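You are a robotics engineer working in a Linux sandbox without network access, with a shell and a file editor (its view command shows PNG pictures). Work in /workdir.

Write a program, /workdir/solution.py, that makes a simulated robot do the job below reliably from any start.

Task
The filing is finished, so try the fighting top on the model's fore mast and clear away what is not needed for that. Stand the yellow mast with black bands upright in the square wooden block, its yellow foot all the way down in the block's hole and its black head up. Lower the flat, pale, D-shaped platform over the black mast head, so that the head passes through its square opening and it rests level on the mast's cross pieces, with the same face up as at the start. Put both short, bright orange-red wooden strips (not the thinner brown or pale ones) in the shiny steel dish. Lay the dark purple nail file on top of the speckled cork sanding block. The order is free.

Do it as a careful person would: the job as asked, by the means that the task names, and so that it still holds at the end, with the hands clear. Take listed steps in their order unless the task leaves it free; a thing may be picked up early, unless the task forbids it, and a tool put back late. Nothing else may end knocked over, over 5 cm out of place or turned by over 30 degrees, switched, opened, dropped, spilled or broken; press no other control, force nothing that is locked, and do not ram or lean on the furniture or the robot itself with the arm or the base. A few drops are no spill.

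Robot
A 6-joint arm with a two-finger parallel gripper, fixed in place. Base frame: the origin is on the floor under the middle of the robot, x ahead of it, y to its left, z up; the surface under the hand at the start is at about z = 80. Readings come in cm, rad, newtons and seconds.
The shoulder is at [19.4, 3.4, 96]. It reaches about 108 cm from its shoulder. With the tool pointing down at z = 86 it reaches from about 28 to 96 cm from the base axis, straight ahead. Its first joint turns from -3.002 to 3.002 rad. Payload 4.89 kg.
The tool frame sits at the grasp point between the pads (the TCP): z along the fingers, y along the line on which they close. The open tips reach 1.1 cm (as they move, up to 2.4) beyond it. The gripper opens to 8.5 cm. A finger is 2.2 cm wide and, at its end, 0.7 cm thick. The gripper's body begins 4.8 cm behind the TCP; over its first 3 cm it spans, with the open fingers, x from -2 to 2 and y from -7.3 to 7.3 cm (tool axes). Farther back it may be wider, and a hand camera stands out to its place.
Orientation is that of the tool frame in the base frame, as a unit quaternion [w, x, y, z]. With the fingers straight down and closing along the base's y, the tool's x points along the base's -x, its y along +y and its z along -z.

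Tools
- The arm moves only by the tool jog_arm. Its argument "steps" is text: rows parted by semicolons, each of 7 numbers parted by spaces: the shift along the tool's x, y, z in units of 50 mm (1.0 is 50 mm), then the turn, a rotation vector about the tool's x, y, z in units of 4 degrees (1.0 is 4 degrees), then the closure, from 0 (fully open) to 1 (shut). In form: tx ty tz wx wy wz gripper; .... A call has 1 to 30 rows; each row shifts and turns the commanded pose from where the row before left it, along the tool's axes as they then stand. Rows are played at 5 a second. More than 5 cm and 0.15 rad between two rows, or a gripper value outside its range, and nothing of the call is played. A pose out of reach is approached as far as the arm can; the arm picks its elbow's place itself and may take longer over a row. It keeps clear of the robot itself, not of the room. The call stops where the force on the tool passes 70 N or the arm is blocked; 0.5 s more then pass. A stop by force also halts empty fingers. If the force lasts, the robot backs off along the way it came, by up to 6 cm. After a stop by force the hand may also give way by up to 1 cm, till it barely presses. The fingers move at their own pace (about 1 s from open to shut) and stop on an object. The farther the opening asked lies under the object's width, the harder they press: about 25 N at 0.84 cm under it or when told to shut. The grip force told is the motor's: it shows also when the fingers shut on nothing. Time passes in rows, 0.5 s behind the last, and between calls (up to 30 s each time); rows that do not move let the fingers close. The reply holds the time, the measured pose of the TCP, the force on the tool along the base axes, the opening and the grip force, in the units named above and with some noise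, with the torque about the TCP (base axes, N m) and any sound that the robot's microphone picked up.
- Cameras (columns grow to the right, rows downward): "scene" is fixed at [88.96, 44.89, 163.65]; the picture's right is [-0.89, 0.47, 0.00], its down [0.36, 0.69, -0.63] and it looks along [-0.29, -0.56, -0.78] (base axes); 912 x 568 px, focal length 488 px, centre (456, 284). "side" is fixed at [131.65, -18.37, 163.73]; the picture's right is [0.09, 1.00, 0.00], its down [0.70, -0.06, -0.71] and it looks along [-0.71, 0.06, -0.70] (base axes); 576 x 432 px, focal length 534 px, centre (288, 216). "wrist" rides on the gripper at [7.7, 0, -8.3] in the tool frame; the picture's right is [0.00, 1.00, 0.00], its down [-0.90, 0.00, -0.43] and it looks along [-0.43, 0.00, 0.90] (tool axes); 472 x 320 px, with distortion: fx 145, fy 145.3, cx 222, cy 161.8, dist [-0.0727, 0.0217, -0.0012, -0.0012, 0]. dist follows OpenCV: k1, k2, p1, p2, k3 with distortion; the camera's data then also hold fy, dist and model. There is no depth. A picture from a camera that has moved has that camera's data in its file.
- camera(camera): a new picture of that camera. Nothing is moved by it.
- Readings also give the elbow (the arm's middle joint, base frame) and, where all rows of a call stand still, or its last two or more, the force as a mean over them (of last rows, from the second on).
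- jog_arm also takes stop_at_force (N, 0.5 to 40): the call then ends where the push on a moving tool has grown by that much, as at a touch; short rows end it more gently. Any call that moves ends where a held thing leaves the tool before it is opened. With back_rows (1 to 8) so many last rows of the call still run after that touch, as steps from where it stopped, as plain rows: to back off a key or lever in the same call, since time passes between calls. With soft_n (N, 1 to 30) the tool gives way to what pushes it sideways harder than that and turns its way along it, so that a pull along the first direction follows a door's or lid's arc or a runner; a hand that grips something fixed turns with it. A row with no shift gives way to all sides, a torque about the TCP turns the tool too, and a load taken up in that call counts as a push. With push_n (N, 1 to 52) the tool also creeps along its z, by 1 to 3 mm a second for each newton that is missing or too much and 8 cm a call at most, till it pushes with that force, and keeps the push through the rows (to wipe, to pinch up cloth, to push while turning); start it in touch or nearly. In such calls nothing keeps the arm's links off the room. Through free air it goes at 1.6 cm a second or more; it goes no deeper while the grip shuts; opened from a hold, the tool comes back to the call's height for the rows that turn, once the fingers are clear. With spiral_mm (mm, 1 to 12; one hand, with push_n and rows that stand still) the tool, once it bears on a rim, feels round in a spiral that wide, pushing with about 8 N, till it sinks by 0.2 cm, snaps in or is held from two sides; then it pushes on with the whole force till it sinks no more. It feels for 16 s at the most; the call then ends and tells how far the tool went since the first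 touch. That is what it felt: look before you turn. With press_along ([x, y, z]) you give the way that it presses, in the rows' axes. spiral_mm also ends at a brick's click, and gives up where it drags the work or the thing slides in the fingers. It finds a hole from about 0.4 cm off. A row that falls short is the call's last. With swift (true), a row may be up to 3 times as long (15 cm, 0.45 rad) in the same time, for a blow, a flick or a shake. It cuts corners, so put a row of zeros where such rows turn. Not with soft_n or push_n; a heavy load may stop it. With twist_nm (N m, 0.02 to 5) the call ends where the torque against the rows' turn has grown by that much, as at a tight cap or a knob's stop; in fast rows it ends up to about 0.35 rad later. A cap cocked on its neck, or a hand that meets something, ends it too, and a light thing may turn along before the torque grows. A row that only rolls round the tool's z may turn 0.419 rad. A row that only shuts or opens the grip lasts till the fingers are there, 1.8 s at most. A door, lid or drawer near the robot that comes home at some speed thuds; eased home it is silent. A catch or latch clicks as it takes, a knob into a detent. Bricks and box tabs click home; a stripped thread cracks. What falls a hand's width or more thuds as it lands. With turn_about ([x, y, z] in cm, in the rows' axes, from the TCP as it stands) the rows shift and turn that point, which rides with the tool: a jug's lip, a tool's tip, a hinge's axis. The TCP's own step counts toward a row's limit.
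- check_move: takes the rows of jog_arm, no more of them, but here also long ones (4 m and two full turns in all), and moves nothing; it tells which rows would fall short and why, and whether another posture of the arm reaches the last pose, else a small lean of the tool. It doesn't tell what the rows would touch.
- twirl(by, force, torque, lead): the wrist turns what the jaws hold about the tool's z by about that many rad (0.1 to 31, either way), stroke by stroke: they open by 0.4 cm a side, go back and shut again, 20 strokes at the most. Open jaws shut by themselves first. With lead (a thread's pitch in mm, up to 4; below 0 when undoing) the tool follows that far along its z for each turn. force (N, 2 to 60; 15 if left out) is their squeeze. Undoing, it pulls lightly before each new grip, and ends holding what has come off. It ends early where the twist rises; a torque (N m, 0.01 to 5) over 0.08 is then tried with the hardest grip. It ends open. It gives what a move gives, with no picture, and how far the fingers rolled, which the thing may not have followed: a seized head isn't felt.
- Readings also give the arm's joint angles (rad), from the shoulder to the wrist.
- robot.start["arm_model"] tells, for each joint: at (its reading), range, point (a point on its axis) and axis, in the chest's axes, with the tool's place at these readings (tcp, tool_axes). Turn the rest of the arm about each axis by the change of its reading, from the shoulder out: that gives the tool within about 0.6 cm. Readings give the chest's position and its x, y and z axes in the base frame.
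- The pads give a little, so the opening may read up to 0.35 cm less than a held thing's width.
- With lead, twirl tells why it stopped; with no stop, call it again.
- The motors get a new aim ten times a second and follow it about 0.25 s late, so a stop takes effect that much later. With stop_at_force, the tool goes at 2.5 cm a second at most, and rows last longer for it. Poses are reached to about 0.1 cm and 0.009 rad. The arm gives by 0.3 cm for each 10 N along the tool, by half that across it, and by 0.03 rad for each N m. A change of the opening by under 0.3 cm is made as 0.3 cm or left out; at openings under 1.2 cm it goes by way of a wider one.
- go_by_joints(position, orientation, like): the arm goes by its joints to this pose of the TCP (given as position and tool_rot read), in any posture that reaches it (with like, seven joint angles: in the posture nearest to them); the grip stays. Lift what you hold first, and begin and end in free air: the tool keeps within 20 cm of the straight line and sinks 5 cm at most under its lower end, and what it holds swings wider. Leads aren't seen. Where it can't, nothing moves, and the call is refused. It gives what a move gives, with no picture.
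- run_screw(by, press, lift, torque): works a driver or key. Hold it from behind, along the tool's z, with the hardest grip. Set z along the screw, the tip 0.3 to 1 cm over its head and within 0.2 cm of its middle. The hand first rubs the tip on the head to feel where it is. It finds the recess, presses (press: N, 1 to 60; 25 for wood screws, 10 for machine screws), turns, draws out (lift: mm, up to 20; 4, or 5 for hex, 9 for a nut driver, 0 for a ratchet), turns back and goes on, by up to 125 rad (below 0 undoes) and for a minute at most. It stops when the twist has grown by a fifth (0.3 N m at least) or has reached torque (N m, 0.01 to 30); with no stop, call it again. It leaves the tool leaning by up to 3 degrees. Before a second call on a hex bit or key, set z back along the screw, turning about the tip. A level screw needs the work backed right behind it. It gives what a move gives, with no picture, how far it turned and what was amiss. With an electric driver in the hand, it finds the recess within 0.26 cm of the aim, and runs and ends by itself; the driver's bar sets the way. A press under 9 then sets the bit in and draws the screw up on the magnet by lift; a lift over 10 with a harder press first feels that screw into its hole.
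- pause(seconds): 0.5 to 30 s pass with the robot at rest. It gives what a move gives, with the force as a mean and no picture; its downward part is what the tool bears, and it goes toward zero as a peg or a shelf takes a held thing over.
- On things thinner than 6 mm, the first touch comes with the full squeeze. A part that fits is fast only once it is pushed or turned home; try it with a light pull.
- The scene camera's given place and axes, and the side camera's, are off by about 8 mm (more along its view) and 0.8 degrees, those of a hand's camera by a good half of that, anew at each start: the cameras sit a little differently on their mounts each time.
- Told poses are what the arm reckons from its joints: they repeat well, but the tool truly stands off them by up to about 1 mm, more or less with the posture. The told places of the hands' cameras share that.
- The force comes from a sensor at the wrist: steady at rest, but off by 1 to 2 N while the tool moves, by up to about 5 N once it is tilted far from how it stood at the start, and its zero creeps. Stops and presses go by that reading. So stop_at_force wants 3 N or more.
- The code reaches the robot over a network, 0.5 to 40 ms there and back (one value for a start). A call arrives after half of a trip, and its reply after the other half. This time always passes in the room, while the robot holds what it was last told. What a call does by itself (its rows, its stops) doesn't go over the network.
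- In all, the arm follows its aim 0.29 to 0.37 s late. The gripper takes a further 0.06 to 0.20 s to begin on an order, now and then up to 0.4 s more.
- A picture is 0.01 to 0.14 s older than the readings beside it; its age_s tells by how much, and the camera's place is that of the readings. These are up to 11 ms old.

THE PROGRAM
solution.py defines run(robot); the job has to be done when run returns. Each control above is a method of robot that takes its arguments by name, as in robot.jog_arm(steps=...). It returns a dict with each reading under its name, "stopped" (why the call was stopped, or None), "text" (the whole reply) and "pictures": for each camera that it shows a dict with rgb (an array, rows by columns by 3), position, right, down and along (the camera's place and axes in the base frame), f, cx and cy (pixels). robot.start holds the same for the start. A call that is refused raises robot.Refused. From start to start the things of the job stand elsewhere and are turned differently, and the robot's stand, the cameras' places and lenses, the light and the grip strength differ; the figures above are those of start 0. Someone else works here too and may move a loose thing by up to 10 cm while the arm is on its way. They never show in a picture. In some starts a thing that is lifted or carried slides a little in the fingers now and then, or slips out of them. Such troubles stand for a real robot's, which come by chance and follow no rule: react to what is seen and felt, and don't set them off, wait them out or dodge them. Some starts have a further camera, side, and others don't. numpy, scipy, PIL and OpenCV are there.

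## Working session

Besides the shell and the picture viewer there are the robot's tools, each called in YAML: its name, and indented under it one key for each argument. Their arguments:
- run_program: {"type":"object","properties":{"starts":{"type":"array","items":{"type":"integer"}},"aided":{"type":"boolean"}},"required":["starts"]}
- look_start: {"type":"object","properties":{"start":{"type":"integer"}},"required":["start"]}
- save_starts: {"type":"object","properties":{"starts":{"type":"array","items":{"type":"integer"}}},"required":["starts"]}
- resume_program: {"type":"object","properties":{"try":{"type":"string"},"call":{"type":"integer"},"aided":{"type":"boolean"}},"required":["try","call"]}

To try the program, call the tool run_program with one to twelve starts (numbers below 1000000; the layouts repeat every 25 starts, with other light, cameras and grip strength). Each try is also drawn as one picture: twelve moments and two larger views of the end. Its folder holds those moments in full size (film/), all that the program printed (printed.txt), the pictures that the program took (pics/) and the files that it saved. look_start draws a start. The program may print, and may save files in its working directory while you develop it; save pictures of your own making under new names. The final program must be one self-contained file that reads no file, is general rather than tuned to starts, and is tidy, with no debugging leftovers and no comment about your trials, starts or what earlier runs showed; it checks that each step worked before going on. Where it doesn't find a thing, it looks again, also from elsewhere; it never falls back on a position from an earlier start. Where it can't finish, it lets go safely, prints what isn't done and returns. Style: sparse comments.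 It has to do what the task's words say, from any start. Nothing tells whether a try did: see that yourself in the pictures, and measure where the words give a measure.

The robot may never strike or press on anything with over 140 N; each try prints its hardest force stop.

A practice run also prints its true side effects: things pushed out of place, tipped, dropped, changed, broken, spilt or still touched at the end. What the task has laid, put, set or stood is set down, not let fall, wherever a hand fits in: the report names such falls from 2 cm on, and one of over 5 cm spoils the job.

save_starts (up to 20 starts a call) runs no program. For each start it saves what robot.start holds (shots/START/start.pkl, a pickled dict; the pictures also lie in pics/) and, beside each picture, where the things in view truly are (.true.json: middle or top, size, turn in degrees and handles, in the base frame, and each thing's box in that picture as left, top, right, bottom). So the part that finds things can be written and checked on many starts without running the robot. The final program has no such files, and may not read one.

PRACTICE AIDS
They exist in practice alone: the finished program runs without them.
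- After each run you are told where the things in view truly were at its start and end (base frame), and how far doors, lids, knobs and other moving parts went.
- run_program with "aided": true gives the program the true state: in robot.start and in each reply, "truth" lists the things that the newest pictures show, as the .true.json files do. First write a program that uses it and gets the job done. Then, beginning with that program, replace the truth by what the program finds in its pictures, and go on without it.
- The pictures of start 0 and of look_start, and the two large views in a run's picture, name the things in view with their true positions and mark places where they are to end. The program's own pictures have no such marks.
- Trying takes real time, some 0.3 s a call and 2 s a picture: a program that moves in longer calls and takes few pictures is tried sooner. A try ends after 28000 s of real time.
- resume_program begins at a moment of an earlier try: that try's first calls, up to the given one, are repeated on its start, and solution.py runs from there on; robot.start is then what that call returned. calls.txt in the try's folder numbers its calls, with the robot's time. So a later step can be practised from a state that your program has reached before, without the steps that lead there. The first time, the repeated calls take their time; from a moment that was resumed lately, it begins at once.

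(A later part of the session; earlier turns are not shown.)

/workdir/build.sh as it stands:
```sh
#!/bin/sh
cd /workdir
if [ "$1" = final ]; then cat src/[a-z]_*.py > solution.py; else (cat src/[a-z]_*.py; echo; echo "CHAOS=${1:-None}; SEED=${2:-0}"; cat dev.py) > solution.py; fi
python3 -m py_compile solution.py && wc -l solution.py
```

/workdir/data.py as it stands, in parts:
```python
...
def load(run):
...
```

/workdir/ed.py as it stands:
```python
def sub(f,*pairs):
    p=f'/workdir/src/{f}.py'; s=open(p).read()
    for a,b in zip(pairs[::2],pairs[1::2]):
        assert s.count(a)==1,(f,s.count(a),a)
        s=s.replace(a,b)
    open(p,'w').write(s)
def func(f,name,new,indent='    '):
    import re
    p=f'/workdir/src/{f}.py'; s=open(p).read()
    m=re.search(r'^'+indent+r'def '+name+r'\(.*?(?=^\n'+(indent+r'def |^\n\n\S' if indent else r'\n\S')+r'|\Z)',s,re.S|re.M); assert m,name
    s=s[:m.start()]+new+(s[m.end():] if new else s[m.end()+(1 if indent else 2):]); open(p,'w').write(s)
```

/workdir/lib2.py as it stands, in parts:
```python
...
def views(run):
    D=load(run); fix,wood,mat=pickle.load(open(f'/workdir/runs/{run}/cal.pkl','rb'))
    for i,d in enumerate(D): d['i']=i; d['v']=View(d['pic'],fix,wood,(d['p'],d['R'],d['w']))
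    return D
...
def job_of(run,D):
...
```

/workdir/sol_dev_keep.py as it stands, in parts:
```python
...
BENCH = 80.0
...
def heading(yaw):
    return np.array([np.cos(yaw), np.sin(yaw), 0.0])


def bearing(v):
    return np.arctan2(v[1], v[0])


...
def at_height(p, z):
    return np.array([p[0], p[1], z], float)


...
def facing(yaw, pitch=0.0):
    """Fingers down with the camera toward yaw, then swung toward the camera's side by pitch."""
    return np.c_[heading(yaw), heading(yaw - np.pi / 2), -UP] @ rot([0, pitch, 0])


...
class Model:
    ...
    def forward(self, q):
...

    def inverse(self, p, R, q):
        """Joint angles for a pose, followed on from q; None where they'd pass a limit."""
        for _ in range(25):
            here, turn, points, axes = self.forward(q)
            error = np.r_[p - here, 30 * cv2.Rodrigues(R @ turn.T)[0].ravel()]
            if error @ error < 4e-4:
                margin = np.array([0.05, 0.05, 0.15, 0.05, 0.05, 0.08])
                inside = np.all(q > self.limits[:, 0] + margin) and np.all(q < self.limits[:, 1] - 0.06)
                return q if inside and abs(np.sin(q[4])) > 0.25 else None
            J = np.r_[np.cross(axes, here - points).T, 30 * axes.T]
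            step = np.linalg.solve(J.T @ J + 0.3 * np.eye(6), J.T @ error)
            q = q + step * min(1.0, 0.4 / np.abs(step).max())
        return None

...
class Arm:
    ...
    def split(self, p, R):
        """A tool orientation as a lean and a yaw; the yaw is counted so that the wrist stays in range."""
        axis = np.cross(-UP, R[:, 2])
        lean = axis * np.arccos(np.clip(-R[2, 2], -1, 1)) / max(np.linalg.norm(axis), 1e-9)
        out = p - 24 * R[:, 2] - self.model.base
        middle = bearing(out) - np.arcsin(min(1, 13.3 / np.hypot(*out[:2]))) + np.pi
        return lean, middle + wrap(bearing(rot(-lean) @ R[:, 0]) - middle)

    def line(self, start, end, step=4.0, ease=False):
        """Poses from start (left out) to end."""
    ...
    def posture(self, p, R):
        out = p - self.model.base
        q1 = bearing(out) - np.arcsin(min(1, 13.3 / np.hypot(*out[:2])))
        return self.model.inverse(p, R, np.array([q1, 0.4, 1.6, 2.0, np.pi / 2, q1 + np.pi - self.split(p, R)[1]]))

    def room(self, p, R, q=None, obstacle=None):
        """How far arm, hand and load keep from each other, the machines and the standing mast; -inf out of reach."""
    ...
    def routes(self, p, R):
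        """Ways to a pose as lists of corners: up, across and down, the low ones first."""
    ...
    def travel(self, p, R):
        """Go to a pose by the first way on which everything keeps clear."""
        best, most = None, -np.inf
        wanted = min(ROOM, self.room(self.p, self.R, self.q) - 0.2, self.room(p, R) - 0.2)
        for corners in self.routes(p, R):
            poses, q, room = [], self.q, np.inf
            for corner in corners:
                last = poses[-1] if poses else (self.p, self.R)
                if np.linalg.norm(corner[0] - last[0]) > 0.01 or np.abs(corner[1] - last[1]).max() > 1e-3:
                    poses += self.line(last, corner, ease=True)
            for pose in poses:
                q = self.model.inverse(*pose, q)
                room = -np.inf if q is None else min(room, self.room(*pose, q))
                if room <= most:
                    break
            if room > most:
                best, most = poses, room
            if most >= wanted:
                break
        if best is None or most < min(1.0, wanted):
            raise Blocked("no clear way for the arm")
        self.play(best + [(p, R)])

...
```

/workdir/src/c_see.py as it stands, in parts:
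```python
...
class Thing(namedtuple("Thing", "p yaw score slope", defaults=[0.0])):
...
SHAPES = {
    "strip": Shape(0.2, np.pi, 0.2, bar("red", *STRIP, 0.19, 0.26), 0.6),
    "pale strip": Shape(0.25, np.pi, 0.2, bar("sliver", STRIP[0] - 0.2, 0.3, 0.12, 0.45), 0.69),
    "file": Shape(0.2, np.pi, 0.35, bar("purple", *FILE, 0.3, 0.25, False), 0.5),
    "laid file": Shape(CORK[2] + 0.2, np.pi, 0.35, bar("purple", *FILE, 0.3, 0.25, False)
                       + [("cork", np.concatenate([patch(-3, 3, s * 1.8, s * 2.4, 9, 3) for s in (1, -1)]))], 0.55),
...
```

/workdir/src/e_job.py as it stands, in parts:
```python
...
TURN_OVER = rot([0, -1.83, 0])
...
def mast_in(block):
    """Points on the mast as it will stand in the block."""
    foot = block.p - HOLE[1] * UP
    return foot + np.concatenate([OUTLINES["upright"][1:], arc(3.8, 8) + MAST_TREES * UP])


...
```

```bash
cd /workdir && cat > t58.py <<'E'
from lib2 import *
run='029_start3'
D=views(run); job=job_of(run,D); arm=job.arm
print([ (d['i'],d['tag']) for d in D[-4:]])
d=D[-1]; print(d['p'],d['R'])
R=d['R']@TURN_OVER
p=np.array([64.63,-18.72,88.38])
arm.p=arm.true_p=p; arm.R=arm.true_R=R; arm.q=arm.posture(p,R); print(arm.q, arm.split(p,R), arm.model.limits)
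blk=Thing(np.array([42.4,-35.4,84.2]),0,1); arm.obstacle=mast_in(blk)
inward = bearing(arm.model.base - blk.p)
goal=(at_height(blk.p - 4 * heading(inward), BENCH + SHAPES["head"].rise + 7), facing(inward))
print(arm.room(p,R,arm.q),arm.room(*goal))
for corners in arm.routes(*goal):
    poses=[];q=arm.q
    for corner in corners:
        last = poses[-1] if poses else (arm.p, arm.R)
        poses += arm.line(last, corner, ease=True)
    out=[]
    for pose in poses:
        q=arm.model.inverse(*pose,q)
        if q is None: out.append(('X',pose[0]));break
        out.append(round(arm.room(*pose,q),1)); lq=q
    print([c[0] for c in corners],out,lq)
E
python3 -W ignore t58.py
```

```text
[(44, 'fit_top/sweep'), (45, 'fit_top/pick top/grip top/confirm top'), (46, 'fit_top/turn_top_over/inspect top'), (47, 'fit_top/turn_top_over/pick top/grip top/confirm top')]
[ 59.68 -13.66  84.23] [[ 0.35 -0.71  0.61]
 [-0.36 -0.7  -0.61]
 [ 0.87 -0.01 -0.5 ]]
None (array([ 0.56,  0.55, -0.  ]), np.float64(5.496393693058941)) [[-1.87  2.97]
 [-1.66  1.95]
 [ 0.03  2.86]
 [-1.15  4.76]
 [-2.97  2.97]
 [-3.05  3.05]]
-inf 6.487490573146981Traceback (most recent call last):
  File "/workdir/t58.py", line 20, in <module>
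    q=arm.model.inverse(*pose,q)
  File "<string>", line 136, in inverse
  File "<string>", line 126, in forward
TypeError: unsupported operand type(s) for -: 'NoneType' and 'float'
```

```bash
cd /workdir && cat > t58.py <<'E'
from lib2 import *
run='029_start3'
D=views(run); job=job_of(run,D); arm=job.arm
d=D[-1]
log=pickle.load(open(f'runs/{run}/log.pkl','rb'))
q=np.array(log[-1][3]['joint angles'])[arm.model.used]; print(q)
R=d['R']@TURN_OVER
p=np.array([64.63,-18.72,88.38])
lim=arm.model.limits.copy(); 
def inv(p,R,q):
    m=arm.model
    for _ in range(45):
        here, turn, points, axes = m.forward(q)
        error = np.r_[p - here, 30 * cv2.Rodrigues(R @ turn.T)[0].ravel()]
        if error @ error < 4e-4: return q
        J = np.r_[np.cross(axes, here - points).T, 30 * axes.T]
        step = np.linalg.solve(J.T @ J + 0.3 * np.eye(6), J.T @ error)
        q = q + step * min(1.0, 0.4 / np.abs(step).max())
for pose in arm.line((d['p'],d['R']),(np.array([61.69,-15.69,87.1]),R))+arm.line((np.array([61.69,-15.69,84.1]),R),(p,R)):
    q=inv(*pose,q); print(q)
E
python3 -W ignore t58.py
```

```text
[-0.32  0.75  2.34  4.09  1.97 -2.89]
[-0.34  0.65  2.35  3.88  1.92 -2.86]
[-0.36  0.56  2.34  3.67  1.87 -2.84]
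[-0.39  0.48  2.31  3.45  1.83 -2.82]
[-0.41  0.41  2.27  3.24  1.78 -2.82]
[-0.43  0.37  2.22  3.04  1.73 -2.82]
[-0.45  0.34  2.16  2.85  1.69 -2.82]
[-0.47  0.34  2.09  2.66  1.64 -2.83]
[-0.49  0.34  2.01  2.48  1.61 -2.84]
[-0.5   0.37  1.92  2.31  1.57 -2.85]
[-0.52  0.4   1.84  2.14  1.54 -2.87]
[-0.53  0.44  1.74  1.98  1.51 -2.89]
[-0.54  0.49  1.65  1.83  1.49 -2.91]
[-0.55  0.55  1.55  1.67  1.47 -2.93]
[-0.56  0.61  1.45  1.52  1.45 -2.95]
[-0.57  0.68  1.35  1.37  1.43 -2.97]
[-0.58  0.75  1.24  1.22  1.42 -2.99]
[-0.58  0.8   1.17  1.2   1.42 -3.  ]
[-0.59  0.83  1.05  1.12  1.42 -3.  ]
```

```bash
cd /workdir && python3 -W ignore - <<'E'
from ed import *
sub('b_arm','''    def inverse(self, p, R, q):
        """Joint angles for a pose, followed on from q; None where they'd pass a limit."""
''','''    def slack(self, q):
        """How far the joints keep from the margins of their ranges, and the wrist from lining up."""
        low = q - self.limits[:, 0] - (0.05, 0.05, 0.15, 0.05, 0.05, 0.08)
        return min(low.min(), (self.limits[:, 1] - 0.06 - q).min(), abs(np.sin(q[4])) - 0.25)

    def inverse(self, p, R, q, give=0.0):
        """Joint angles for a pose, followed on from q; None where they'd pass a margin by more than give."""
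''','''                margin = np.array([0.05, 0.05, 0.15, 0.05, 0.05, 0.08])
                inside = np.all(q > self.limits[:, 0] + margin) and np.all(q < self.limits[:, 1] - 0.06)
                return q if inside and abs(np.sin(q[4])) > 0.25 else None
''','''                return q if self.slack(q) > -give else None
''','''                q = self.model.inverse(*pose, q)
''','''                q = self.model.inverse(*pose, q, 0.12 * (self.model.slack(q) < 0.01))
''')
E
cat > t58.py <<'E'
from lib2 import *
run='029_start3'
D=views(run); job=job_of(run,D); arm=job.arm
d=D[-1]
R=d['R']@TURN_OVER
p=np.array([64.63,-18.72,88.38])
arm.p=arm.true_p=p; arm.R=arm.true_R=R; arm.q=np.array([-0.59,0.83,1.05,1.12,1.42,-3.])
blk=Thing(np.array([42.4,-35.4,84.2]),0,1); arm.obstacle=mast_in(blk)
inward = bearing(arm.model.base - blk.p)
goal=(at_height(blk.p - 4 * heading(inward), BENCH + SHAPES["head"].rise + 7), facing(inward))
def play(poses):
    q=arm.q
    for pose in poses:
        q=arm.model.inverse(*pose,q,1); print(pose[0],q,round(arm.model.slack(q),2))
arm.play=play
arm.travel(*goal)
E
python3 -W ignore t58.py; cat src/c_see.py
```

```text
[ 64.63 -18.72  90.01] [-0.59  0.82  1.04  1.08  1.42 -3.  ] -0.03
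[ 64.38 -18.97  90.36] [-0.59  0.8   1.05  1.09  1.43 -2.96] 0.01
[ 63.88 -19.47  91.05] [-0.6   0.78  1.07  1.11  1.44 -2.89] 0.09
[ 63.17 -20.19  92.04] [-0.61  0.74  1.1   1.13  1.45 -2.78] 0.2
[ 62.45 -20.91  93.02] [-0.62  0.71  1.13  1.15  1.46 -2.67] 0.31
[ 61.74 -21.63  94.01] [-0.64  0.68  1.15  1.17  1.47 -2.56] 0.42
[ 61.02 -22.35  95.  ] [-0.65  0.64  1.18  1.19  1.48 -2.45] 0.52
[ 60.31 -23.07  95.99] [-0.66  0.61  1.2   1.21  1.5  -2.34] 0.63
[ 59.59 -23.78  96.98] [-0.68  0.58  1.22  1.23  1.51 -2.24] 0.74
[ 58.88 -24.5   97.97] [-0.69  0.55  1.24  1.24  1.52 -2.13] 0.75
[ 58.16 -25.22  98.96] [-0.7   0.52  1.26  1.26  1.53 -2.03] 0.75
[ 57.45 -25.94  99.94] [-0.72  0.49  1.28  1.27  1.53 -1.92] 0.75
[ 56.73 -26.66 100.93] [-0.73  0.46  1.29  1.29  1.54 -1.82] 0.75
[ 56.02 -27.38 101.92] [-0.75  0.43  1.31  1.31  1.55 -1.72] 0.75
[ 55.31 -28.1  102.91] [-0.76  0.4   1.32  1.32  1.56 -1.61] 0.75
[ 54.59 -28.81 103.9 ] [-0.78  0.38  1.33  1.33  1.56 -1.51] 0.75
[ 53.88 -29.53 104.89] [-0.79  0.35  1.35  1.35  1.57 -1.41] 0.75
[ 53.16 -30.25 105.88] [-0.81  0.32  1.36  1.36  1.58 -1.31] 0.75
[ 52.45 -30.97 106.86] [-0.83  0.3   1.37  1.38  1.58 -1.21] 0.75
[ 51.73 -31.69 107.85] [-0.84  0.28  1.37  1.39  1.58 -1.11] 0.75
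[ 51.02 -32.41 108.84] [-0.86  0.25  1.38  1.4   1.59 -1.02] 0.75
[ 50.3  -33.12 109.83] [-0.88  0.23  1.39  1.42  1.59 -0.92] 0.75
[ 49.59 -33.84 110.82] [-0.9   0.21  1.39  1.43  1.59 -0.82] 0.75
[ 48.88 -34.56 111.81] [-0.92  0.19  1.4   1.44  1.59 -0.73] 0.75
[ 48.16 -35.28 112.8 ] [-0.94  0.17  1.4   1.45  1.59 -0.63] 0.75
[ 47.45 -36.   113.78] [-0.96  0.15  1.4   1.47  1.58 -0.54] 0.75
[ 46.73 -36.72 114.77] [-0.98  0.13  1.41  1.48  1.58 -0.44] 0.75
[ 46.02 -37.43 115.76] [-1.    0.11  1.41  1.49  1.58 -0.35] 0.75
[ 45.52 -37.94 116.45] [-1.01  0.1   1.41  1.5   1.57 -0.28] 0.75
[ 45.27 -38.19 116.8 ] [-1.02  0.09  1.41  1.5   1.57 -0.25] 0.75
[ 45.27 -38.19 116.8 ] [-1.02  0.09  1.41  1.5   1.57 -0.25] 0.75


def ramp(x, zero, one):
    return np.clip((x - zero) / (one - zero), 0, 1)


def band(x, low, high, soft):
    return ramp(x, low - soft, low) * ramp(x, high + soft, high)


def blur(image, sigma):
    return cv2.GaussianBlur(image, (0, 0), sigma)


def speckle(light):
    """Fine contrast that has no direction, unlike wood grain and edges."""
    light = blur(light, 0.6)
    gx, gy = (cv2.Sobel(light - blur(light, 2.0), cv2.CV_32F, dx, 1 - dx) / 8 for dx in (1, 0))
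    xx, yy, xy = (blur(product, 2.0) for product in (gx * gx, gy * gy, gx * gy))
    return np.sqrt(np.maximum((xx + yy) / 2 - np.hypot((xx - yy) / 2, xy), 0))


def ridges(image, size, shape=cv2.MORPH_ELLIPSE):
    """How far what is narrower than size, in pixels, stands out from its surroundings."""
    return cv2.morphologyEx(blur(image, 0.8), cv2.MORPH_TOPHAT, cv2.getStructuringElement(shape, (size, size)))


def pinkness(view):
    """Hardly changed by shade and glare; made up for where red is clipped and where the mat's green bleeds in."""
    bleed = ramp(blur(view.cue("green"), 2.5), 0, 0.15) * ramp(view.blue, 0.05, 0.1)
    return view.red + view.blue + np.maximum(0.12 * ramp(view.rgb[..., 0], 248, 254), 0.07 * bleed)


# How well each pixel fits a material, 0 to 1. Colours are log ratios, counted from the bench's wood.
CUES = {
    "wood": lambda v: band(v.red, -0.05, 0.09, 0.05) * band(v.blue, -0.08, 0.05, 0.04) * ramp(v.light, -1.2, -0.9),
    "green": lambda v: ramp(v.red, -0.28, -0.42) * ramp(v.blue, 0.34, 0.27),
    "bare": lambda v: np.maximum(v.cue("wood"), v.cue("green")),
    "red": lambda v: ramp(v.red, 0.08, 0.27) * band(v.blue, -0.08, 0.16, 0.08),
    "purple": lambda v: ramp(np.minimum(v.red + 0.25, v.blue - 0.33), 0.04, 0.14),
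    "yellow": lambda v: ramp(v.blue, -0.05, -0.14) * band(v.red, -0.08, 0.09, 0.06),
    "pale": lambda v: (band(pinkness(v), 0.088, 0.25, 0.04) * band(v.blue, 0.04, 0.18, 0.04) * ramp(v.light, -1.1, -0.8)
                       * ramp(ridges(pinkness(v), 35, cv2.MORPH_RECT), 0.025, 0.058)),
    "sliver": lambda v: (ramp(ridges(v.light + v.blue, 9), 0.04, 0.12) * ramp(ridges(v.red + v.blue, 17), 0.015, 0.04)
                         * ramp(v.red + v.blue, -0.1, -0.02)),
    "strip": lambda v: np.maximum(v.cue("red"), v.cue("sliver")),
    "steel": lambda v: np.maximum(band(v.blue, 0.14, 0.31, 0.07) * band(v.red, -0.25, -0.02, 0.07),
                                  ramp(v.rgb.min(-1), 215, 235)),
    "dish": lambda v: np.maximum(v.cue("steel"), v.cue("red")),
    "dark": lambda v: ramp(v.light, -0.5, -1.2),
    "black": lambda v: ramp(v.light, -0.25, -0.55) * ramp(v.blue, 0.08, 0.2) * ramp(v.red, -0.44, -0.34),
    "cork": lambda v: (ramp(speckle(v.light), 0.003, 0.009) * band(blur(v.blue, 1.5), -0.13, -0.045, 0.04)
                       * band(blur(v.red, 1.5), -0.02, 0.08, 0.04)),
}


class View:
    """A picture and its camera. fix corrects the camera's told place and axes, in its own frame."""

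    def __init__(self, picture, fix=np.zeros(6), wood=WOOD, hand=None):
        self.rgb = np.asarray(picture["rgb"], np.float32)
        self.told_p = np.array(picture["position"], float)
        self.told_R = Rotation.from_matrix(np.c_[picture["right"], picture["down"], picture["along"]]).as_matrix()
        self.focal = np.array([picture["f"], picture.get("fy", picture["f"])])
        self.middle = np.array([picture["cx"], picture["cy"]]) - 0.5
        self.dist = np.array(picture.get("dist", np.zeros(5)), float)
        self.hand = hand
        self.develop(fix, wood)

    def place(self, fix):
        self.p, self.R = self.told_p + self.told_R @ fix[:3], self.told_R @ rot(fix[3:])

    def develop(self, fix, wood):
        self.place(fix)
        self.wood = wood
        red, green, blue = cv2.split(np.log(self.rgb + 8))
        self.red, self.blue = blur(red - green, 0.6) - float(wood[0]), blur(blue - green, 0.6) - float(wood[1])
        self.light = green - float(wood[2])
        self.cues = {}
        self.clear = np.pad(np.ones(np.subtract(green.shape, 4), np.float32), 2)
        if self.hand is not None:
            self.mask_hand(*self.hand)

    def mask_hand(self, p, R, width):
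        tip, y = tip_reach(width), width / 2
        joint = min(y + 3.0, 6.9)
        parts = ([(1.15, y, tip), (1.15, y + 0.8, tip), (1.3, y, tip - 4.0), (1.3, y + 1.7, tip - 3.4)],
                 [(1.5, y, tip - 4.0), (1.6, joint - 1.4, tip - 3.7), (1.6, joint + 0.4, tip - 5.6),
                  (2.0, 0.6, -8.5), (2.0, 5.5, -8.5)],
                 [(1.4, -3.2, -4.8), (1.4, 3.2, -4.8), (2.0, -3.2, -8.0), (2.0, 3.2, -8.0)])
        for part, side in itertools.product(parts, (1, -1)):
            self.hide(p + np.concatenate([np.multiply(part, (front, side, 1)) for front in (1, -1)]) @ R.T)

    def hide(self, corners, margin=1):
        hull = cv2.convexHull(np.round(self.pixel(corners)).astype(np.int32))
        cv2.fillConvexPoly(self.clear, hull, 0)
        cv2.polylines(self.clear, [hull], True, 0, 2 * margin)

    def cue(self, name):
        if name not in self.cues:
            how, _, rest = name.partition(" ")
            image = CUES[name](self) if not rest else 1 - self.cue(rest) if how == "not" else blur(self.cue(rest), 1.3)
            self.cues[name] = image.astype(np.float32)
        return self.cues[name]

    def distort(self, x, y):
        k1, k2, p1, p2, k3 = self.dist
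        r = x * x + y * y
        gain = 1 + r * (k1 + r * (k2 + r * k3))
        return x * gain + 2 * p1 * x * y + p2 * (r + 2 * x * x), y * gain + p1 * (r + 2 * y * y) + 2 * p2 * x * y

    def pixel(self, points):
        q = (points - self.p) @ self.R
        flat = np.clip(q[..., :2] / np.maximum(q[..., 2:], 1e-3), -3, 3)
        return np.stack(self.distort(flat[..., 0], flat[..., 1]), -1) * self.focal + self.middle

    def on_plane(self, pixels, z):
        wanted = (pixels - self.middle) / self.focal
        flat = wanted.copy()
        for _ in range(12):
            flat += 0.9 * (wanted - np.stack(self.distort(flat[..., 0], flat[..., 1]), -1))
        rays = np.concatenate([flat, np.ones_like(flat[..., :1])], -1) @ self.R.T
        return self.p + rays * (z - self.p[2]) / rays[..., 2:]

    def sample(self, image, points):
        """The image's values at points in the room, and whether the camera sees those points."""
        where = np.moveaxis(self.pixel(points), -1, 0)[::-1]
        return map_coordinates(image, where, order=1), map_coordinates(self.clear, where, order=0)


def grid(centre, half, pitch, yaw=0.0):
    """Points on a level plane, as rows (y) by columns (x)."""
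    x, y = (pitch * np.arange(-round(h / pitch), round(h / pitch) + 1) for h in np.broadcast_to(half, 2))
    return centre + x[None, :, None] * heading(yaw) + y[:, None, None] * heading(yaw + np.pi / 2)


def chart(views, cue, points, unseen=0.0):
    """A cue at the points, taken mostly from the nearest camera that sees each."""
    total, weights = 1e-9 * unseen, 1e-9
    for view in views:
        value, seen = view.sample(view.cue(cue), points)
        weight = seen * (30 / np.linalg.norm(points - view.p, axis=-1)) ** 6
        total, weights = total + weight * value, weights + weight
    return (total / weights).astype(np.float32)


def patch(x0, x1, y0, y1, nx, ny, z=0.0):
    return np.array([(x, y, z) for x in np.linspace(x0, x1, nx) for y in np.linspace(y0, y1, ny)])


def arc(radius, count=32, start=0.0, span=2 * np.pi):
    return np.array([radius * heading(start + span * k / count) for k in range(count)])


def bar(cue, length, width, inset, outset, sharp_ends=True):
    """A rectangle of one material with something else on each of its sides."""
    x, y, count = length / 2, width / 2, int(2 * length)
    left, middle, right = np.array_split(patch(inset - x, x - inset, inset - y, y - inset, count, 2 + int(width)), 3)
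    sides = [patch(inset - x, x - inset, s * (y + outset), s * (y + outset), count, 1) for s in (1, -1)]
    ends = [patch(s * (x + outset), s * (x + outset + 0.4), -y / 2, y / 2, 2, 4) for s in (1, -1)]
    ends = ends if sharp_ends else [np.concatenate(sides + ends)]
    return [(cue, points) for points in (middle, left, right)] + [("not " + cue, points) for points in sides + ends]


def top_outline(grow):
    """The platform's edge: straight toward +x, rounded toward -x."""
    x, y = TOP[0] / 2 + grow, TOP[1] / 2 + grow
    angles = np.linspace(-1.45, 1.45, 22)
    bow = np.c_[-0.3 - (x - 0.3) * np.cos(angles) ** 0.6, y * np.sign(angles) * np.abs(np.sin(angles)) ** 0.8, 0 * angles]
    return np.concatenate([bow, patch(0, x - 0.3, -y, y, 5, 2), patch(x, x, -y, y, 1, 14)])


def top_opening(grow):
    x, y = 1.42 + grow, 1.55 + grow
    return np.concatenate([patch(-x, x, -y, y, 6, 2), patch(-x, x, 0.8, 1.2, 2, 2), patch(-x, x, -1.2, -0.8, 2, 2)]) + (0.07, 0, 0)


def along_mast(stations, across, tilt=MAST_TILT):
    """Points on a lying mast, counted from its foot, in a frame at its grip with x toward the foot."""
    return np.array([((MAST_GRIP - s) * np.cos(tilt), y, (s - MAST_GRIP) * np.sin(tilt))
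                     for s in stations for y in across])


class Shape:
    """Materials expected at points of a thing's own frame, whose origin is rise above what it lies on."""

    def __init__(self, rise, period, pitch, parts, enough, middle=0.0):
        self.rise, self.period, self.pitch, self.parts, self.enough = rise, period, pitch, parts, enough
        self.radius = max(np.linalg.norm(points, axis=1).max() for _, points in parts)
        self.span = np.abs(np.concatenate([points for _, points in parts]))[:, :2].max(0)
        self.middle = middle
        self.level_parts = [(cue, points) for cue, points in parts if abs(points[:, 2].mean()) < 1]

    def rate(self, view, poses, how="", unseen=0.5):
        """For each pose (x, y, z, yaw, slope), how well each part matches."""
        (cos, level), (sin, rise) = (f(poses[:, 3:].T[..., None]) for f in (np.cos, np.sin))
        marks = []
        for cue, points in self.parts:
            x, y, z = points.T
            x, z = level * x - rise * z, rise * x + level * z
            room = poses[:, None, :3] + np.stack([cos * x - sin * y, sin * x + cos * y, z], -1)
            value, seen = view.sample(view.cue(how + cue), room)
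            marks.append(((value * seen).sum(1) + unseen * 0.04 * len(points)) / (seen.sum(1) + 0.04 * len(points)))
        return np.array(marks)

    def refine(self, view, rough, unseen=0.3, loose=False):
        """The best fit near a rough one; parts out of sight score as unseen. A loose thing may be propped up."""
        pose, turn = np.array([*rough.p, rough.yaw, rough.slope]), bool(self.period) / self.radius
        ray = (view.p - rough.p) / (view.p - rough.p)[2]
        ways = [(1, 0, 0, 0, 0), (0, 1, 0, 0, 0), (0, 0, 0, turn, 0)] + loose * [(*2 * ray, 0, 0), (0, 0, 0, 0, 2 * turn)]
        moves = np.array(list(itertools.product((0, -1, 1), repeat=len(ways)))) @ ways
        for step in np.repeat((0.3, 0.15, 0.07, 0.03), 4):
            poses = pose + step * moves
            pose = poses[self.blend(self.rate(view, poses, "soft "), self.parts).argmax()]
        return Thing(pose[:3], pose[3], self.rate(view, pose[None], "", unseen).min(), pose[4])

    def gauge(self, thing, first, second):
        """A long thing seen in a first picture, at the height and slope at which it also fits a second."""
        rises = np.array(list(itertools.product(np.arange(-0.15, 7, 0.15), repeat=2)))
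        a, b = (first.on_plane(first.pixel(thing.p + along * thing.axes()[:, 0]), BENCH + self.rise + rise[:, None])
                for along, rise in zip((-8, 8), rises.T))
        x, y, z = (b - a).T
        poses = np.c_[(a + b) / 2, np.arctan2(y, x), np.arctan2(z, np.hypot(x, y))]
        best = poses[(self.blend(self.rate(second, poses, "soft "), self.parts) - 0.005 * rises.sum(1)).argmax()]
        return self.refine(second, Thing(best[:3], best[3], 0, best[4]), 0.9)

    @staticmethod
    def blend(marks, parts):
        return np.exp(np.average(np.log(marks + 0.05), 0, [len(points) ** 0.5 for _, points in parts]))

    def search(self, views, centre, reach, z, count, allowed=lambda points: True):
        """The best few poses within reach of a centre, as Things."""
        rim = int(self.radius / self.pitch) + 2
        points = grid(at_height(centre, z), reach + rim * self.pitch, self.pitch)
        charts = {cue: chart(views, cue, points, 0.4) for cue in {cue for cue, _ in self.level_parts}}
        cue, own = self.parts[0]
        spread = max(self.pitch, np.linalg.norm(own, axis=1).min()) / self.pitch
        near = cv2.dilate(np.uint8(charts[cue] > 0.3), np.ones((2 * int(spread) + 1,) * 2))
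        rows, columns = np.nonzero(near * allowed(points) * (np.linalg.norm(points - at_height(centre, z), axis=-1) < reach))
        flat = rows * points.shape[1] + columns
        best, yaws = np.zeros(len(flat)), np.zeros(len(flat))
        for yaw in np.arange(0, self.period or 1e-3, 2 * self.pitch / self.radius):
            marks, live = [], np.arange(len(flat))
            for cue, own in self.level_parts:
                shifts = np.round(own @ rot(yaw * UP).T / self.pitch).astype(int) @ (1, points.shape[1], 0)
                marks.append(charts[cue].ravel()[flat[live, None] + shifts].mean(1))
                keep = marks[-1] > 0.2
                marks, live = [mark[keep] for mark in marks], live[keep]
            if len(live):
                score = np.sqrt(self.blend(np.array(marks), self.level_parts) * np.min(marks, 0))
                better = score > best[live]
                best[live[better]], yaws[live[better]] = score[better], yaw
        spots, found = points[rows, columns], []
        while len(found) < count and best.any():
            k = best.argmax()
            found.append(Thing(spots[k], yaws[k], best[k]))
            best[self.covers(found[-1], spots)] = 0
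        return found

    def covers(self, thing, points, margin=0.0):
        return np.all(np.abs((points - thing.p) @ rot(thing.yaw * UP))[..., :2] < self.span + margin, -1)

    def settle(self, view, rough, **how):
        """The best fit near a rough one, or near its half turn."""
        turned = Thing(rough.p + 2 * self.middle * heading(rough.yaw), rough.yaw + np.pi, 0)
        fits = [self.refine(view, thing, **how) for thing in ([rough, turned] if self.period > np.pi else [rough])]
        return max(fits, key=lambda fit: fit.score)

    def find(self, view, centre, reach, z, count=3, **how):
        """The sure matches in one picture, the best first."""
        fits = [self.settle(view, rough, **how) for rough in self.search([view], centre, reach, z, count)]
        sure = []
        for fit in sorted(fits, key=lambda fit: -fit.score):
            if fit.score > self.enough and not any(self.covers(other, fit.p) for other in sure):
                sure.append(fit)
        return sure


class Thing(namedtuple("Thing", "p yaw score slope", defaults=[0.0])):
    def axes(self):
        return rot(self.yaw * UP) @ rot([0, -self.slope, 0])


SHAPES = {
    "strip": Shape(0.2, np.pi, 0.2, bar("red", *STRIP, 0.19, 0.26), 0.6),
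    "pale strip": Shape(0.25, np.pi, 0.2, bar("sliver", STRIP[0] - 0.2, 0.3, 0.12, 0.45), 0.69),
    "file": Shape(0.2, np.pi, 0.35, bar("purple", *FILE, 0.3, 0.25, False), 0.5),
    "laid file": Shape(CORK[2] + 0.2, np.pi, 0.35, bar("purple", *FILE, 0.3, 0.25, False)
                       + [("cork", np.concatenate([patch(-3, 3, s * 1.8, s * 2.4, 9, 3) for s in (1, -1)]))], 0.55),
    "cork": Shape(CORK[2], np.pi, 0.5, bar("cork", *CORK[:2], 0.25, 0.8), 0.62),
    "top": Shape(0.2, 2 * np.pi, 0.3, [
        ("pale", top_outline(-0.25)), ("pale", top_opening(0.25)),
        ("not pale", top_opening(-0.25)), ("not pale", top_outline(0.25))], 0.6),
    "dish": Shape(DISH[1], 0, 0.4, [("steel", np.concatenate([arc(3.6, 20), arc(2.3, 12), arc(1.0, 6)]))]
                  + [("dish", arc(DISH[0] - 0.4, 10, k * np.pi / 4, np.pi / 2)) for k in range(8)]
                  + [("not steel", arc(DISH[0] + 0.45, 48)), ("bare", arc(DISH[0] + 1.2))], 0.66),
    "block": Shape(BLOCK[1], 0, 0.2, [("dark", arc(0.35, 8))] + [
        ("wood", np.concatenate([arc(r, 5, k * np.pi / 2, np.pi / 2) for r in (1.3, 2.2, 3.2)])) for k in range(4)], 0.7),
    "mast": Shape(MAST_RADIUS + MAST_GRIP * np.sin(MAST_TILT), 2 * np.pi, 0.35, [
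        ("yellow", along_mast(np.r_[0.4, 1.4, 2.6, MAST_BANDS[0] + 1.2 + 2.4 * np.arange(-1, 7)], (-0.3, 0.3))),
        ("not yellow", along_mast(np.arange(1, 22, 1.5), (-0.85, 0.85))),
        ("not yellow", along_mast((-0.5, -0.8), (-0.3, 0.3))),
        ("black", along_mast(np.arange(26.6, 29, 0.4), (-0.15, 0.15)))], 0.62, MAST_GRIP - MAST_TREES / 2),
    "head": Shape(BLOCK[1] - HOLE[1] + MAST_LENGTH - 0.5, 0, 0.15, [
        ("black", arc(0.3, 8)), ("not black", arc(0.85, 16)), ("not black", arc(1.4, 16))], 0.8),
}


def count_strips(view, dish):
    """How many strips lie in the dish: by their red area, and one by one where they show a pale side."""
    floor = at_height(dish.p, BENCH + DISH_FLOOR + 0.3)
    points = grid(floor, DISH[0], 0.1)
    points = points[np.linalg.norm(points - floor, axis=-1) < DISH[0] - 1.05]
    redness = view.rgb[..., 0] - np.exp(view.wood[0] - 0.12) * view.rgb[..., 1]
    redness = view.sample(redness * (view.cue("red") > 0.05), points)[0]
    area = (redness > max(np.percentile(redness, 99) / 2, 5)).sum() * 0.1 ** 2 / (STRIP[0] * STRIP[1])
    return int(area > 0.5) + int(area > 1.6) + len(SHAPES["pale strip"].find(view, floor, 3.4, floor[2]))


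def strip_on_rim(view, dish):
    """The direction in which a strip sticks out over the dish's rim, or None."""
    ring = arc(DISH[0] - 0.15, 120)
    red = chart([view], "red", dish.p + ring)
    return unit(ring[red.argmax()]) if red.max() > 0.7 else None


def rim_shows(view, top):
    """Whether the platform shows the face with a rim round its bow: a tint that no blend of deck and ground gives."""
    def tints(grow):
        points = top.p + np.concatenate([top_outline(grow + step)[:32] for step in (-0.06, 0, 0.06)]) @ top.axes().T
        rgb = np.stack([view.sample(plane, points)[0] for plane in cv2.split(view.rgb + 1)], -1)
        return rgb / np.linalg.norm(rgb, axis=1, keepdims=True)

    deck, rim, ground = tints(-0.75), tints(-0.28), tints(0.5)
    return np.median((rim - deck) @ unit(np.cross(np.median(ground, 0), np.median(deck, 0)))) > 0.0016


def find_mat(views, centre):
    """The rectangle of the mat's size that holds the most green; its y axis points toward the centre."""
    best = Thing(centre, 0.0, 0.0)
    for yaw in np.radians(np.arange(0, 180, 2)):
        points = grid(at_height(centre, BENCH + MAT_THICK), 130, 1.0, yaw)
        share = cv2.blur(chart(views, "green", points, 0.3), MAT)
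        if share.max() > best.score:
            best = Thing(points.reshape(-1, 3)[share.argmax()], yaw, share.max())
    return best._replace(yaw=best.yaw + np.pi * ((centre - best.p) @ heading(best.yaw + np.pi / 2) < 0))


def patch_shifts(first, second, half, slack, least):
    """Where square patches of one chart lie in another: (row, column) and shift (x, y), in cells."""
    (a, a_seen), (b, b_seen) = first, second
    rim = half + slack
    for row, column in itertools.product(range(rim, len(a) - rim, half), repeat=2):
        small, large = (np.s_[row - r:row + r + 1, column - r:column + r + 1] for r in (half, rim))
        if not (a_seen[small].all() and b_seen[small].all()):
            continue
        match = cv2.matchTemplate(b[large], a[small], cv2.TM_CCOEFF_NORMED)
        _, peak, _, (x, y) = cv2.minMaxLoc(match)
        if peak < least or not (0 < x < 2 * slack and 0 < y < 2 * slack):
            continue
        m = match[y - 1:y + 2, x - 1:x + 2]
        skew = (m[0, 2] + m[2, 0] - m[0, 0] - m[2, 2]) / 4
        curve = np.array([[2 * peak - m[1, 0] - m[1, 2], skew], [skew, 2 * peak - m[0, 1] - m[2, 1]]])
        flat, sharp = np.linalg.eigvalsh(curve)
        if flat > 0.2 * sharp:
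            slope = np.array([m[1, 2] - m[1, 0], m[2, 1] - m[0, 1]]) / 2
            yield (row, column), np.subtract((x, y), slack) + np.linalg.solve(curve, slope)


def calibrate(views, centre):
    """The hand camera's error of place and aim, from making its pictures of the mat agree; and the misfit left."""
    fix, misfit = np.zeros(6), np.inf
    for lines, half, slack, pitch in ((0, 4, 2.0, 0.2), (0, 3, 0.8, 0.1), (1, 2, 0.35, 0.07), (1, 2, 0.25, 0.07)):
        points, charts = grid(centre, 24, pitch), []
        for view in views:
            view.develop(fix, view.wood)
            view.clear = cv2.erode(view.clear, np.ones((7, 7) if fix.any() else (21, 21)))
            image, seen = view.sample(view.light - blur(view.light, 3) if lines else view.red, points)
            seen = (seen > 0) & (np.linalg.norm(points - view.p, axis=-1) < (30 if lines else 45))
            if lines:
                seen &= view.sample(blur(view.red, 1), points)[0] < -0.33
            charts.append((image, seen))
        pairs = []
        for i, j in itertools.combinations(range(len(views)), 2):
            found = list(patch_shifts(charts[i], charts[j], int(half / pitch), int(slack / pitch), 0.5 if lines else 0.8))
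            if found:
                here = np.array([points[cell] for cell, _ in found])
                there = here + pitch * np.array([(*shift, 0) for _, shift in found])
                pairs.append((views[i], views[i].pixel(here), views[j], views[j].pixel(there)))
        if sum(len(pair[1]) for pair in pairs) < 12:
            return fix, np.inf

        def errors(trial):
            for view in views:
                view.place(trial)
            gaps = [(a.on_plane(at_a, centre[2]) - b.on_plane(at_b, centre[2]))[:, :2].ravel() for a, at_a, b, at_b in pairs]
            return np.concatenate(gaps + [0.05 * trial[:3], 3 * trial[3:]])

        fit = least_squares(errors, fix, loss="soft_l1", f_scale=0.04 if lines else 0.1, x_scale=[1] * 3 + [0.02] * 3)
        fix, misfit = fit.x, np.median(np.abs(fit.fun))
    return fix, misfit


def edge(view, points, normal, low, high, rising=True):
    """How far along the normal from a row of points the picture steps from dark to bright, and by how much."""
    offsets = np.arange(low - 0.25, high + 0.25, 0.01)
    where = np.moveaxis(view.pixel(points + offsets[:, None, None] * normal), -1, 0)[::-1]
    profile = map_coordinates(view.rgb[..., 1], where, order=3).mean(1)
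    slope = gaussian_filter(profile, 4, order=1) * (1 if rising else -1)
    peak = 25 + slope[25:-25].argmax()
    near = np.s_[peak - 25:peak + 26]
    weight = np.maximum(slope[near] - 0.35 * slope[peak], 1e-9)
    return np.average(offsets[near], weights=weight), slope[near].sum() / profile[near].max()


def row(middle, way, half, count=9):
    return middle + np.linspace(-half, half, count)[:, None] * way


def square_block(view, block):
    """The block with its yaw, from its clearest top edge, and with the middle of its hole, from the hole's edges."""
    yaws = np.radians(np.arange(0, 360, 1.5))
    sides = np.array([row(block.p + BLOCK[0] / 2 * heading(yaw), heading(yaw + np.pi / 2), 3.2, 17) for yaw in yaws])
    out = np.array([heading(yaw) for yaw in yaws])[:, None]
    step = view.sample(view.light, sides - 0.25 * out)[0] - view.sample(view.light, sides + 0.25 * out)[0]
    contrast = (np.abs(step.mean(1)) - step.std(1) / 2).clip(0).reshape(4, -1)
    best = contrast.sum(0).argmax()
    side = contrast[:, best].argmax() * contrast.shape[1] + best
    yaw, rising = yaws[side], step[side].mean() < 0
    for _ in range(2):
        out, along = heading(yaw), heading(yaw + np.pi / 2)
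        right, left = (edge(view, row(block.p + BLOCK[0] / 2 * out + s * along, along, 1.2), out, -0.4, 0.4, rising)[0]
                       for s in (-2.0, 2.0))
        yaw += np.arctan2(right - left, 4.0)
    p = block.p
    for way in [heading(yaw + k * np.pi / 2) for k in (0, 1, 0, 1)]:
        ahead, behind = (edge(view, row(p, np.cross(UP, way), 0.3), s * way, 0.25, 0.95)[0] for s in (1, -1))
        p = p + way * (ahead - behind) / 2
    return Thing(p, yaw, block.score)


def band_shift(view, foot, axis, bands=MAST_BANDS):
    """How far the mast's black bands stand toward the head from where they are expected, and how clear they are."""
    shifts = np.arange(-1.15, 1.15, 0.02)
    side = unit(np.cross(axis, view.p - foot))
    front = foot + MAST_RADIUS * np.cross(side, axis)
    stations = shifts[:, None, None, None] + np.reshape(bands, (-1, 1, 1)) + np.array([-0.4, 0, 0.4])[:, None]
    light = view.sample(view.light, front + stations[..., None] * axis + np.array([-0.15, 0.15])[:, None] * side)[0].mean(-1)
    depth = (np.minimum(light[..., 0], light[..., 2]) - light[..., 1]).clip(-0.1, 0.6).mean(1)
    depth = gaussian_filter(depth, 3)
    return shifts[depth.argmax()], depth.max()


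def foot_on_block(view, guess, yaw, limit):
    """The middle of the mast's foot as it stands on the block, less than limit ahead of the guess."""
    ahead, left = heading(yaw), heading(yaw + np.pi / 2)
    foot = guess + ahead * edge(view, row(guess + MAST_RADIUS * ahead, left, 0.25), ahead, -2.6, limit)[0]
    for reach in (0.45, 0.25):
        face = row(foot + MAST_RADIUS * ahead + 1.2 * UP, UP, 0.5)
        (plus, _), (minus, _) = (edge(view, face, s * left, MAST_RADIUS - reach, MAST_RADIUS + reach) for s in (1, -1))
        foot = foot + left * (plus - minus) / 2
    front, contrast = edge(view, row(foot + MAST_RADIUS * ahead, left, 0.3), ahead, -0.3, 0.3)
    if contrast < 0.15 or not 0.9 < plus + minus < 1.45:
        raise Trouble("the mast's foot can't be made out")
    return foot + front * ahead
```

```bash
cd /workdir && ./build.sh && ls runs | sed 's/.*start//' | sort -n | uniq | tr '\n' ' '; cat notable.py
```

```text
1752 solution.py
0 1 2 3 4 5 6 7 8 9 10 11 12 13 14 27 33 34 import sys,glob,re
import numpy as np
for pat in sys.argv[1:]:
  for f in sorted(glob.glob(f'/workdir/runs/{pat}*/dbg.txt'),key=lambda f:int(re.search(r'start(\d+)',f).group(1))):
    L=[l.strip() for l in open(f)]; out=[]; n=0; low={}; fmax=0; probes=0; inp=False; park=0; step=''
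    for l in L:
        if l.startswith('.jog'):
            n=l.split()[1]; m=re.search(r'F \[(.*?)\]',l); F=np.linalg.norm(eval('['+m.group(1)+']')); fmax=max(fmax,F)
            if inp and ' 3.0 t' in l: probes+=1
            if F>9: out.append(f'#{n} F{F:.0f} {step}')
        if l.startswith('> '): step=' '.join(l.split()[1:3])
        if l.startswith('> feel'): inp=True
        if l.startswith('= feel'): inp=False
        if l.startswith('> park'): park+=1
        if l.startswith('!!') or l.startswith('~FORCED') or l.startswith('> draw') or l.startswith('> reseat') or l.startswith('> park') or l.startswith('> put_back') or l.startswith('~MOVED') and 'Dropped' in ''.join(out[-2:]) or l.startswith('Traceback') or (l.startswith('= inspect') and 'None' in l): out.append(f'#{n} [{step}] '+l[:110])
        m=re.match(r'~held (\w+) err \[(.*?)\] tilt (\d+)',l)
        if m:
            e=np.array(m.group(2).split(),float)
            if np.linalg.norm(e)>(0.7 if m.group(1)=='mast' else 0.45) or 2<int(m.group(3))<83: out.append(f'#{n} '+l)
        m=re.match(r'= (inspect|confirm|come_to_block|sight_foot|find_head) (\w*).* s(\d\.\d\d)',l)
        if m: k=m.group(1)[:4]+m.group(2); low[k]=min(low.get(k,1),float(m.group(3)))
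        if l.startswith('= calibrate'): cal=l.split()[-1]
    print(f.split('/')[-2],L[-1],'cal',cal[:-1],'probes',probes,'park',park,'Fmax %.0f'%fmax,'low',{k:v for k,v in low.items() if v<0.75})
    for o in out[:int(__import__('os').environ.get('N',22))]: print('    ',o)
```

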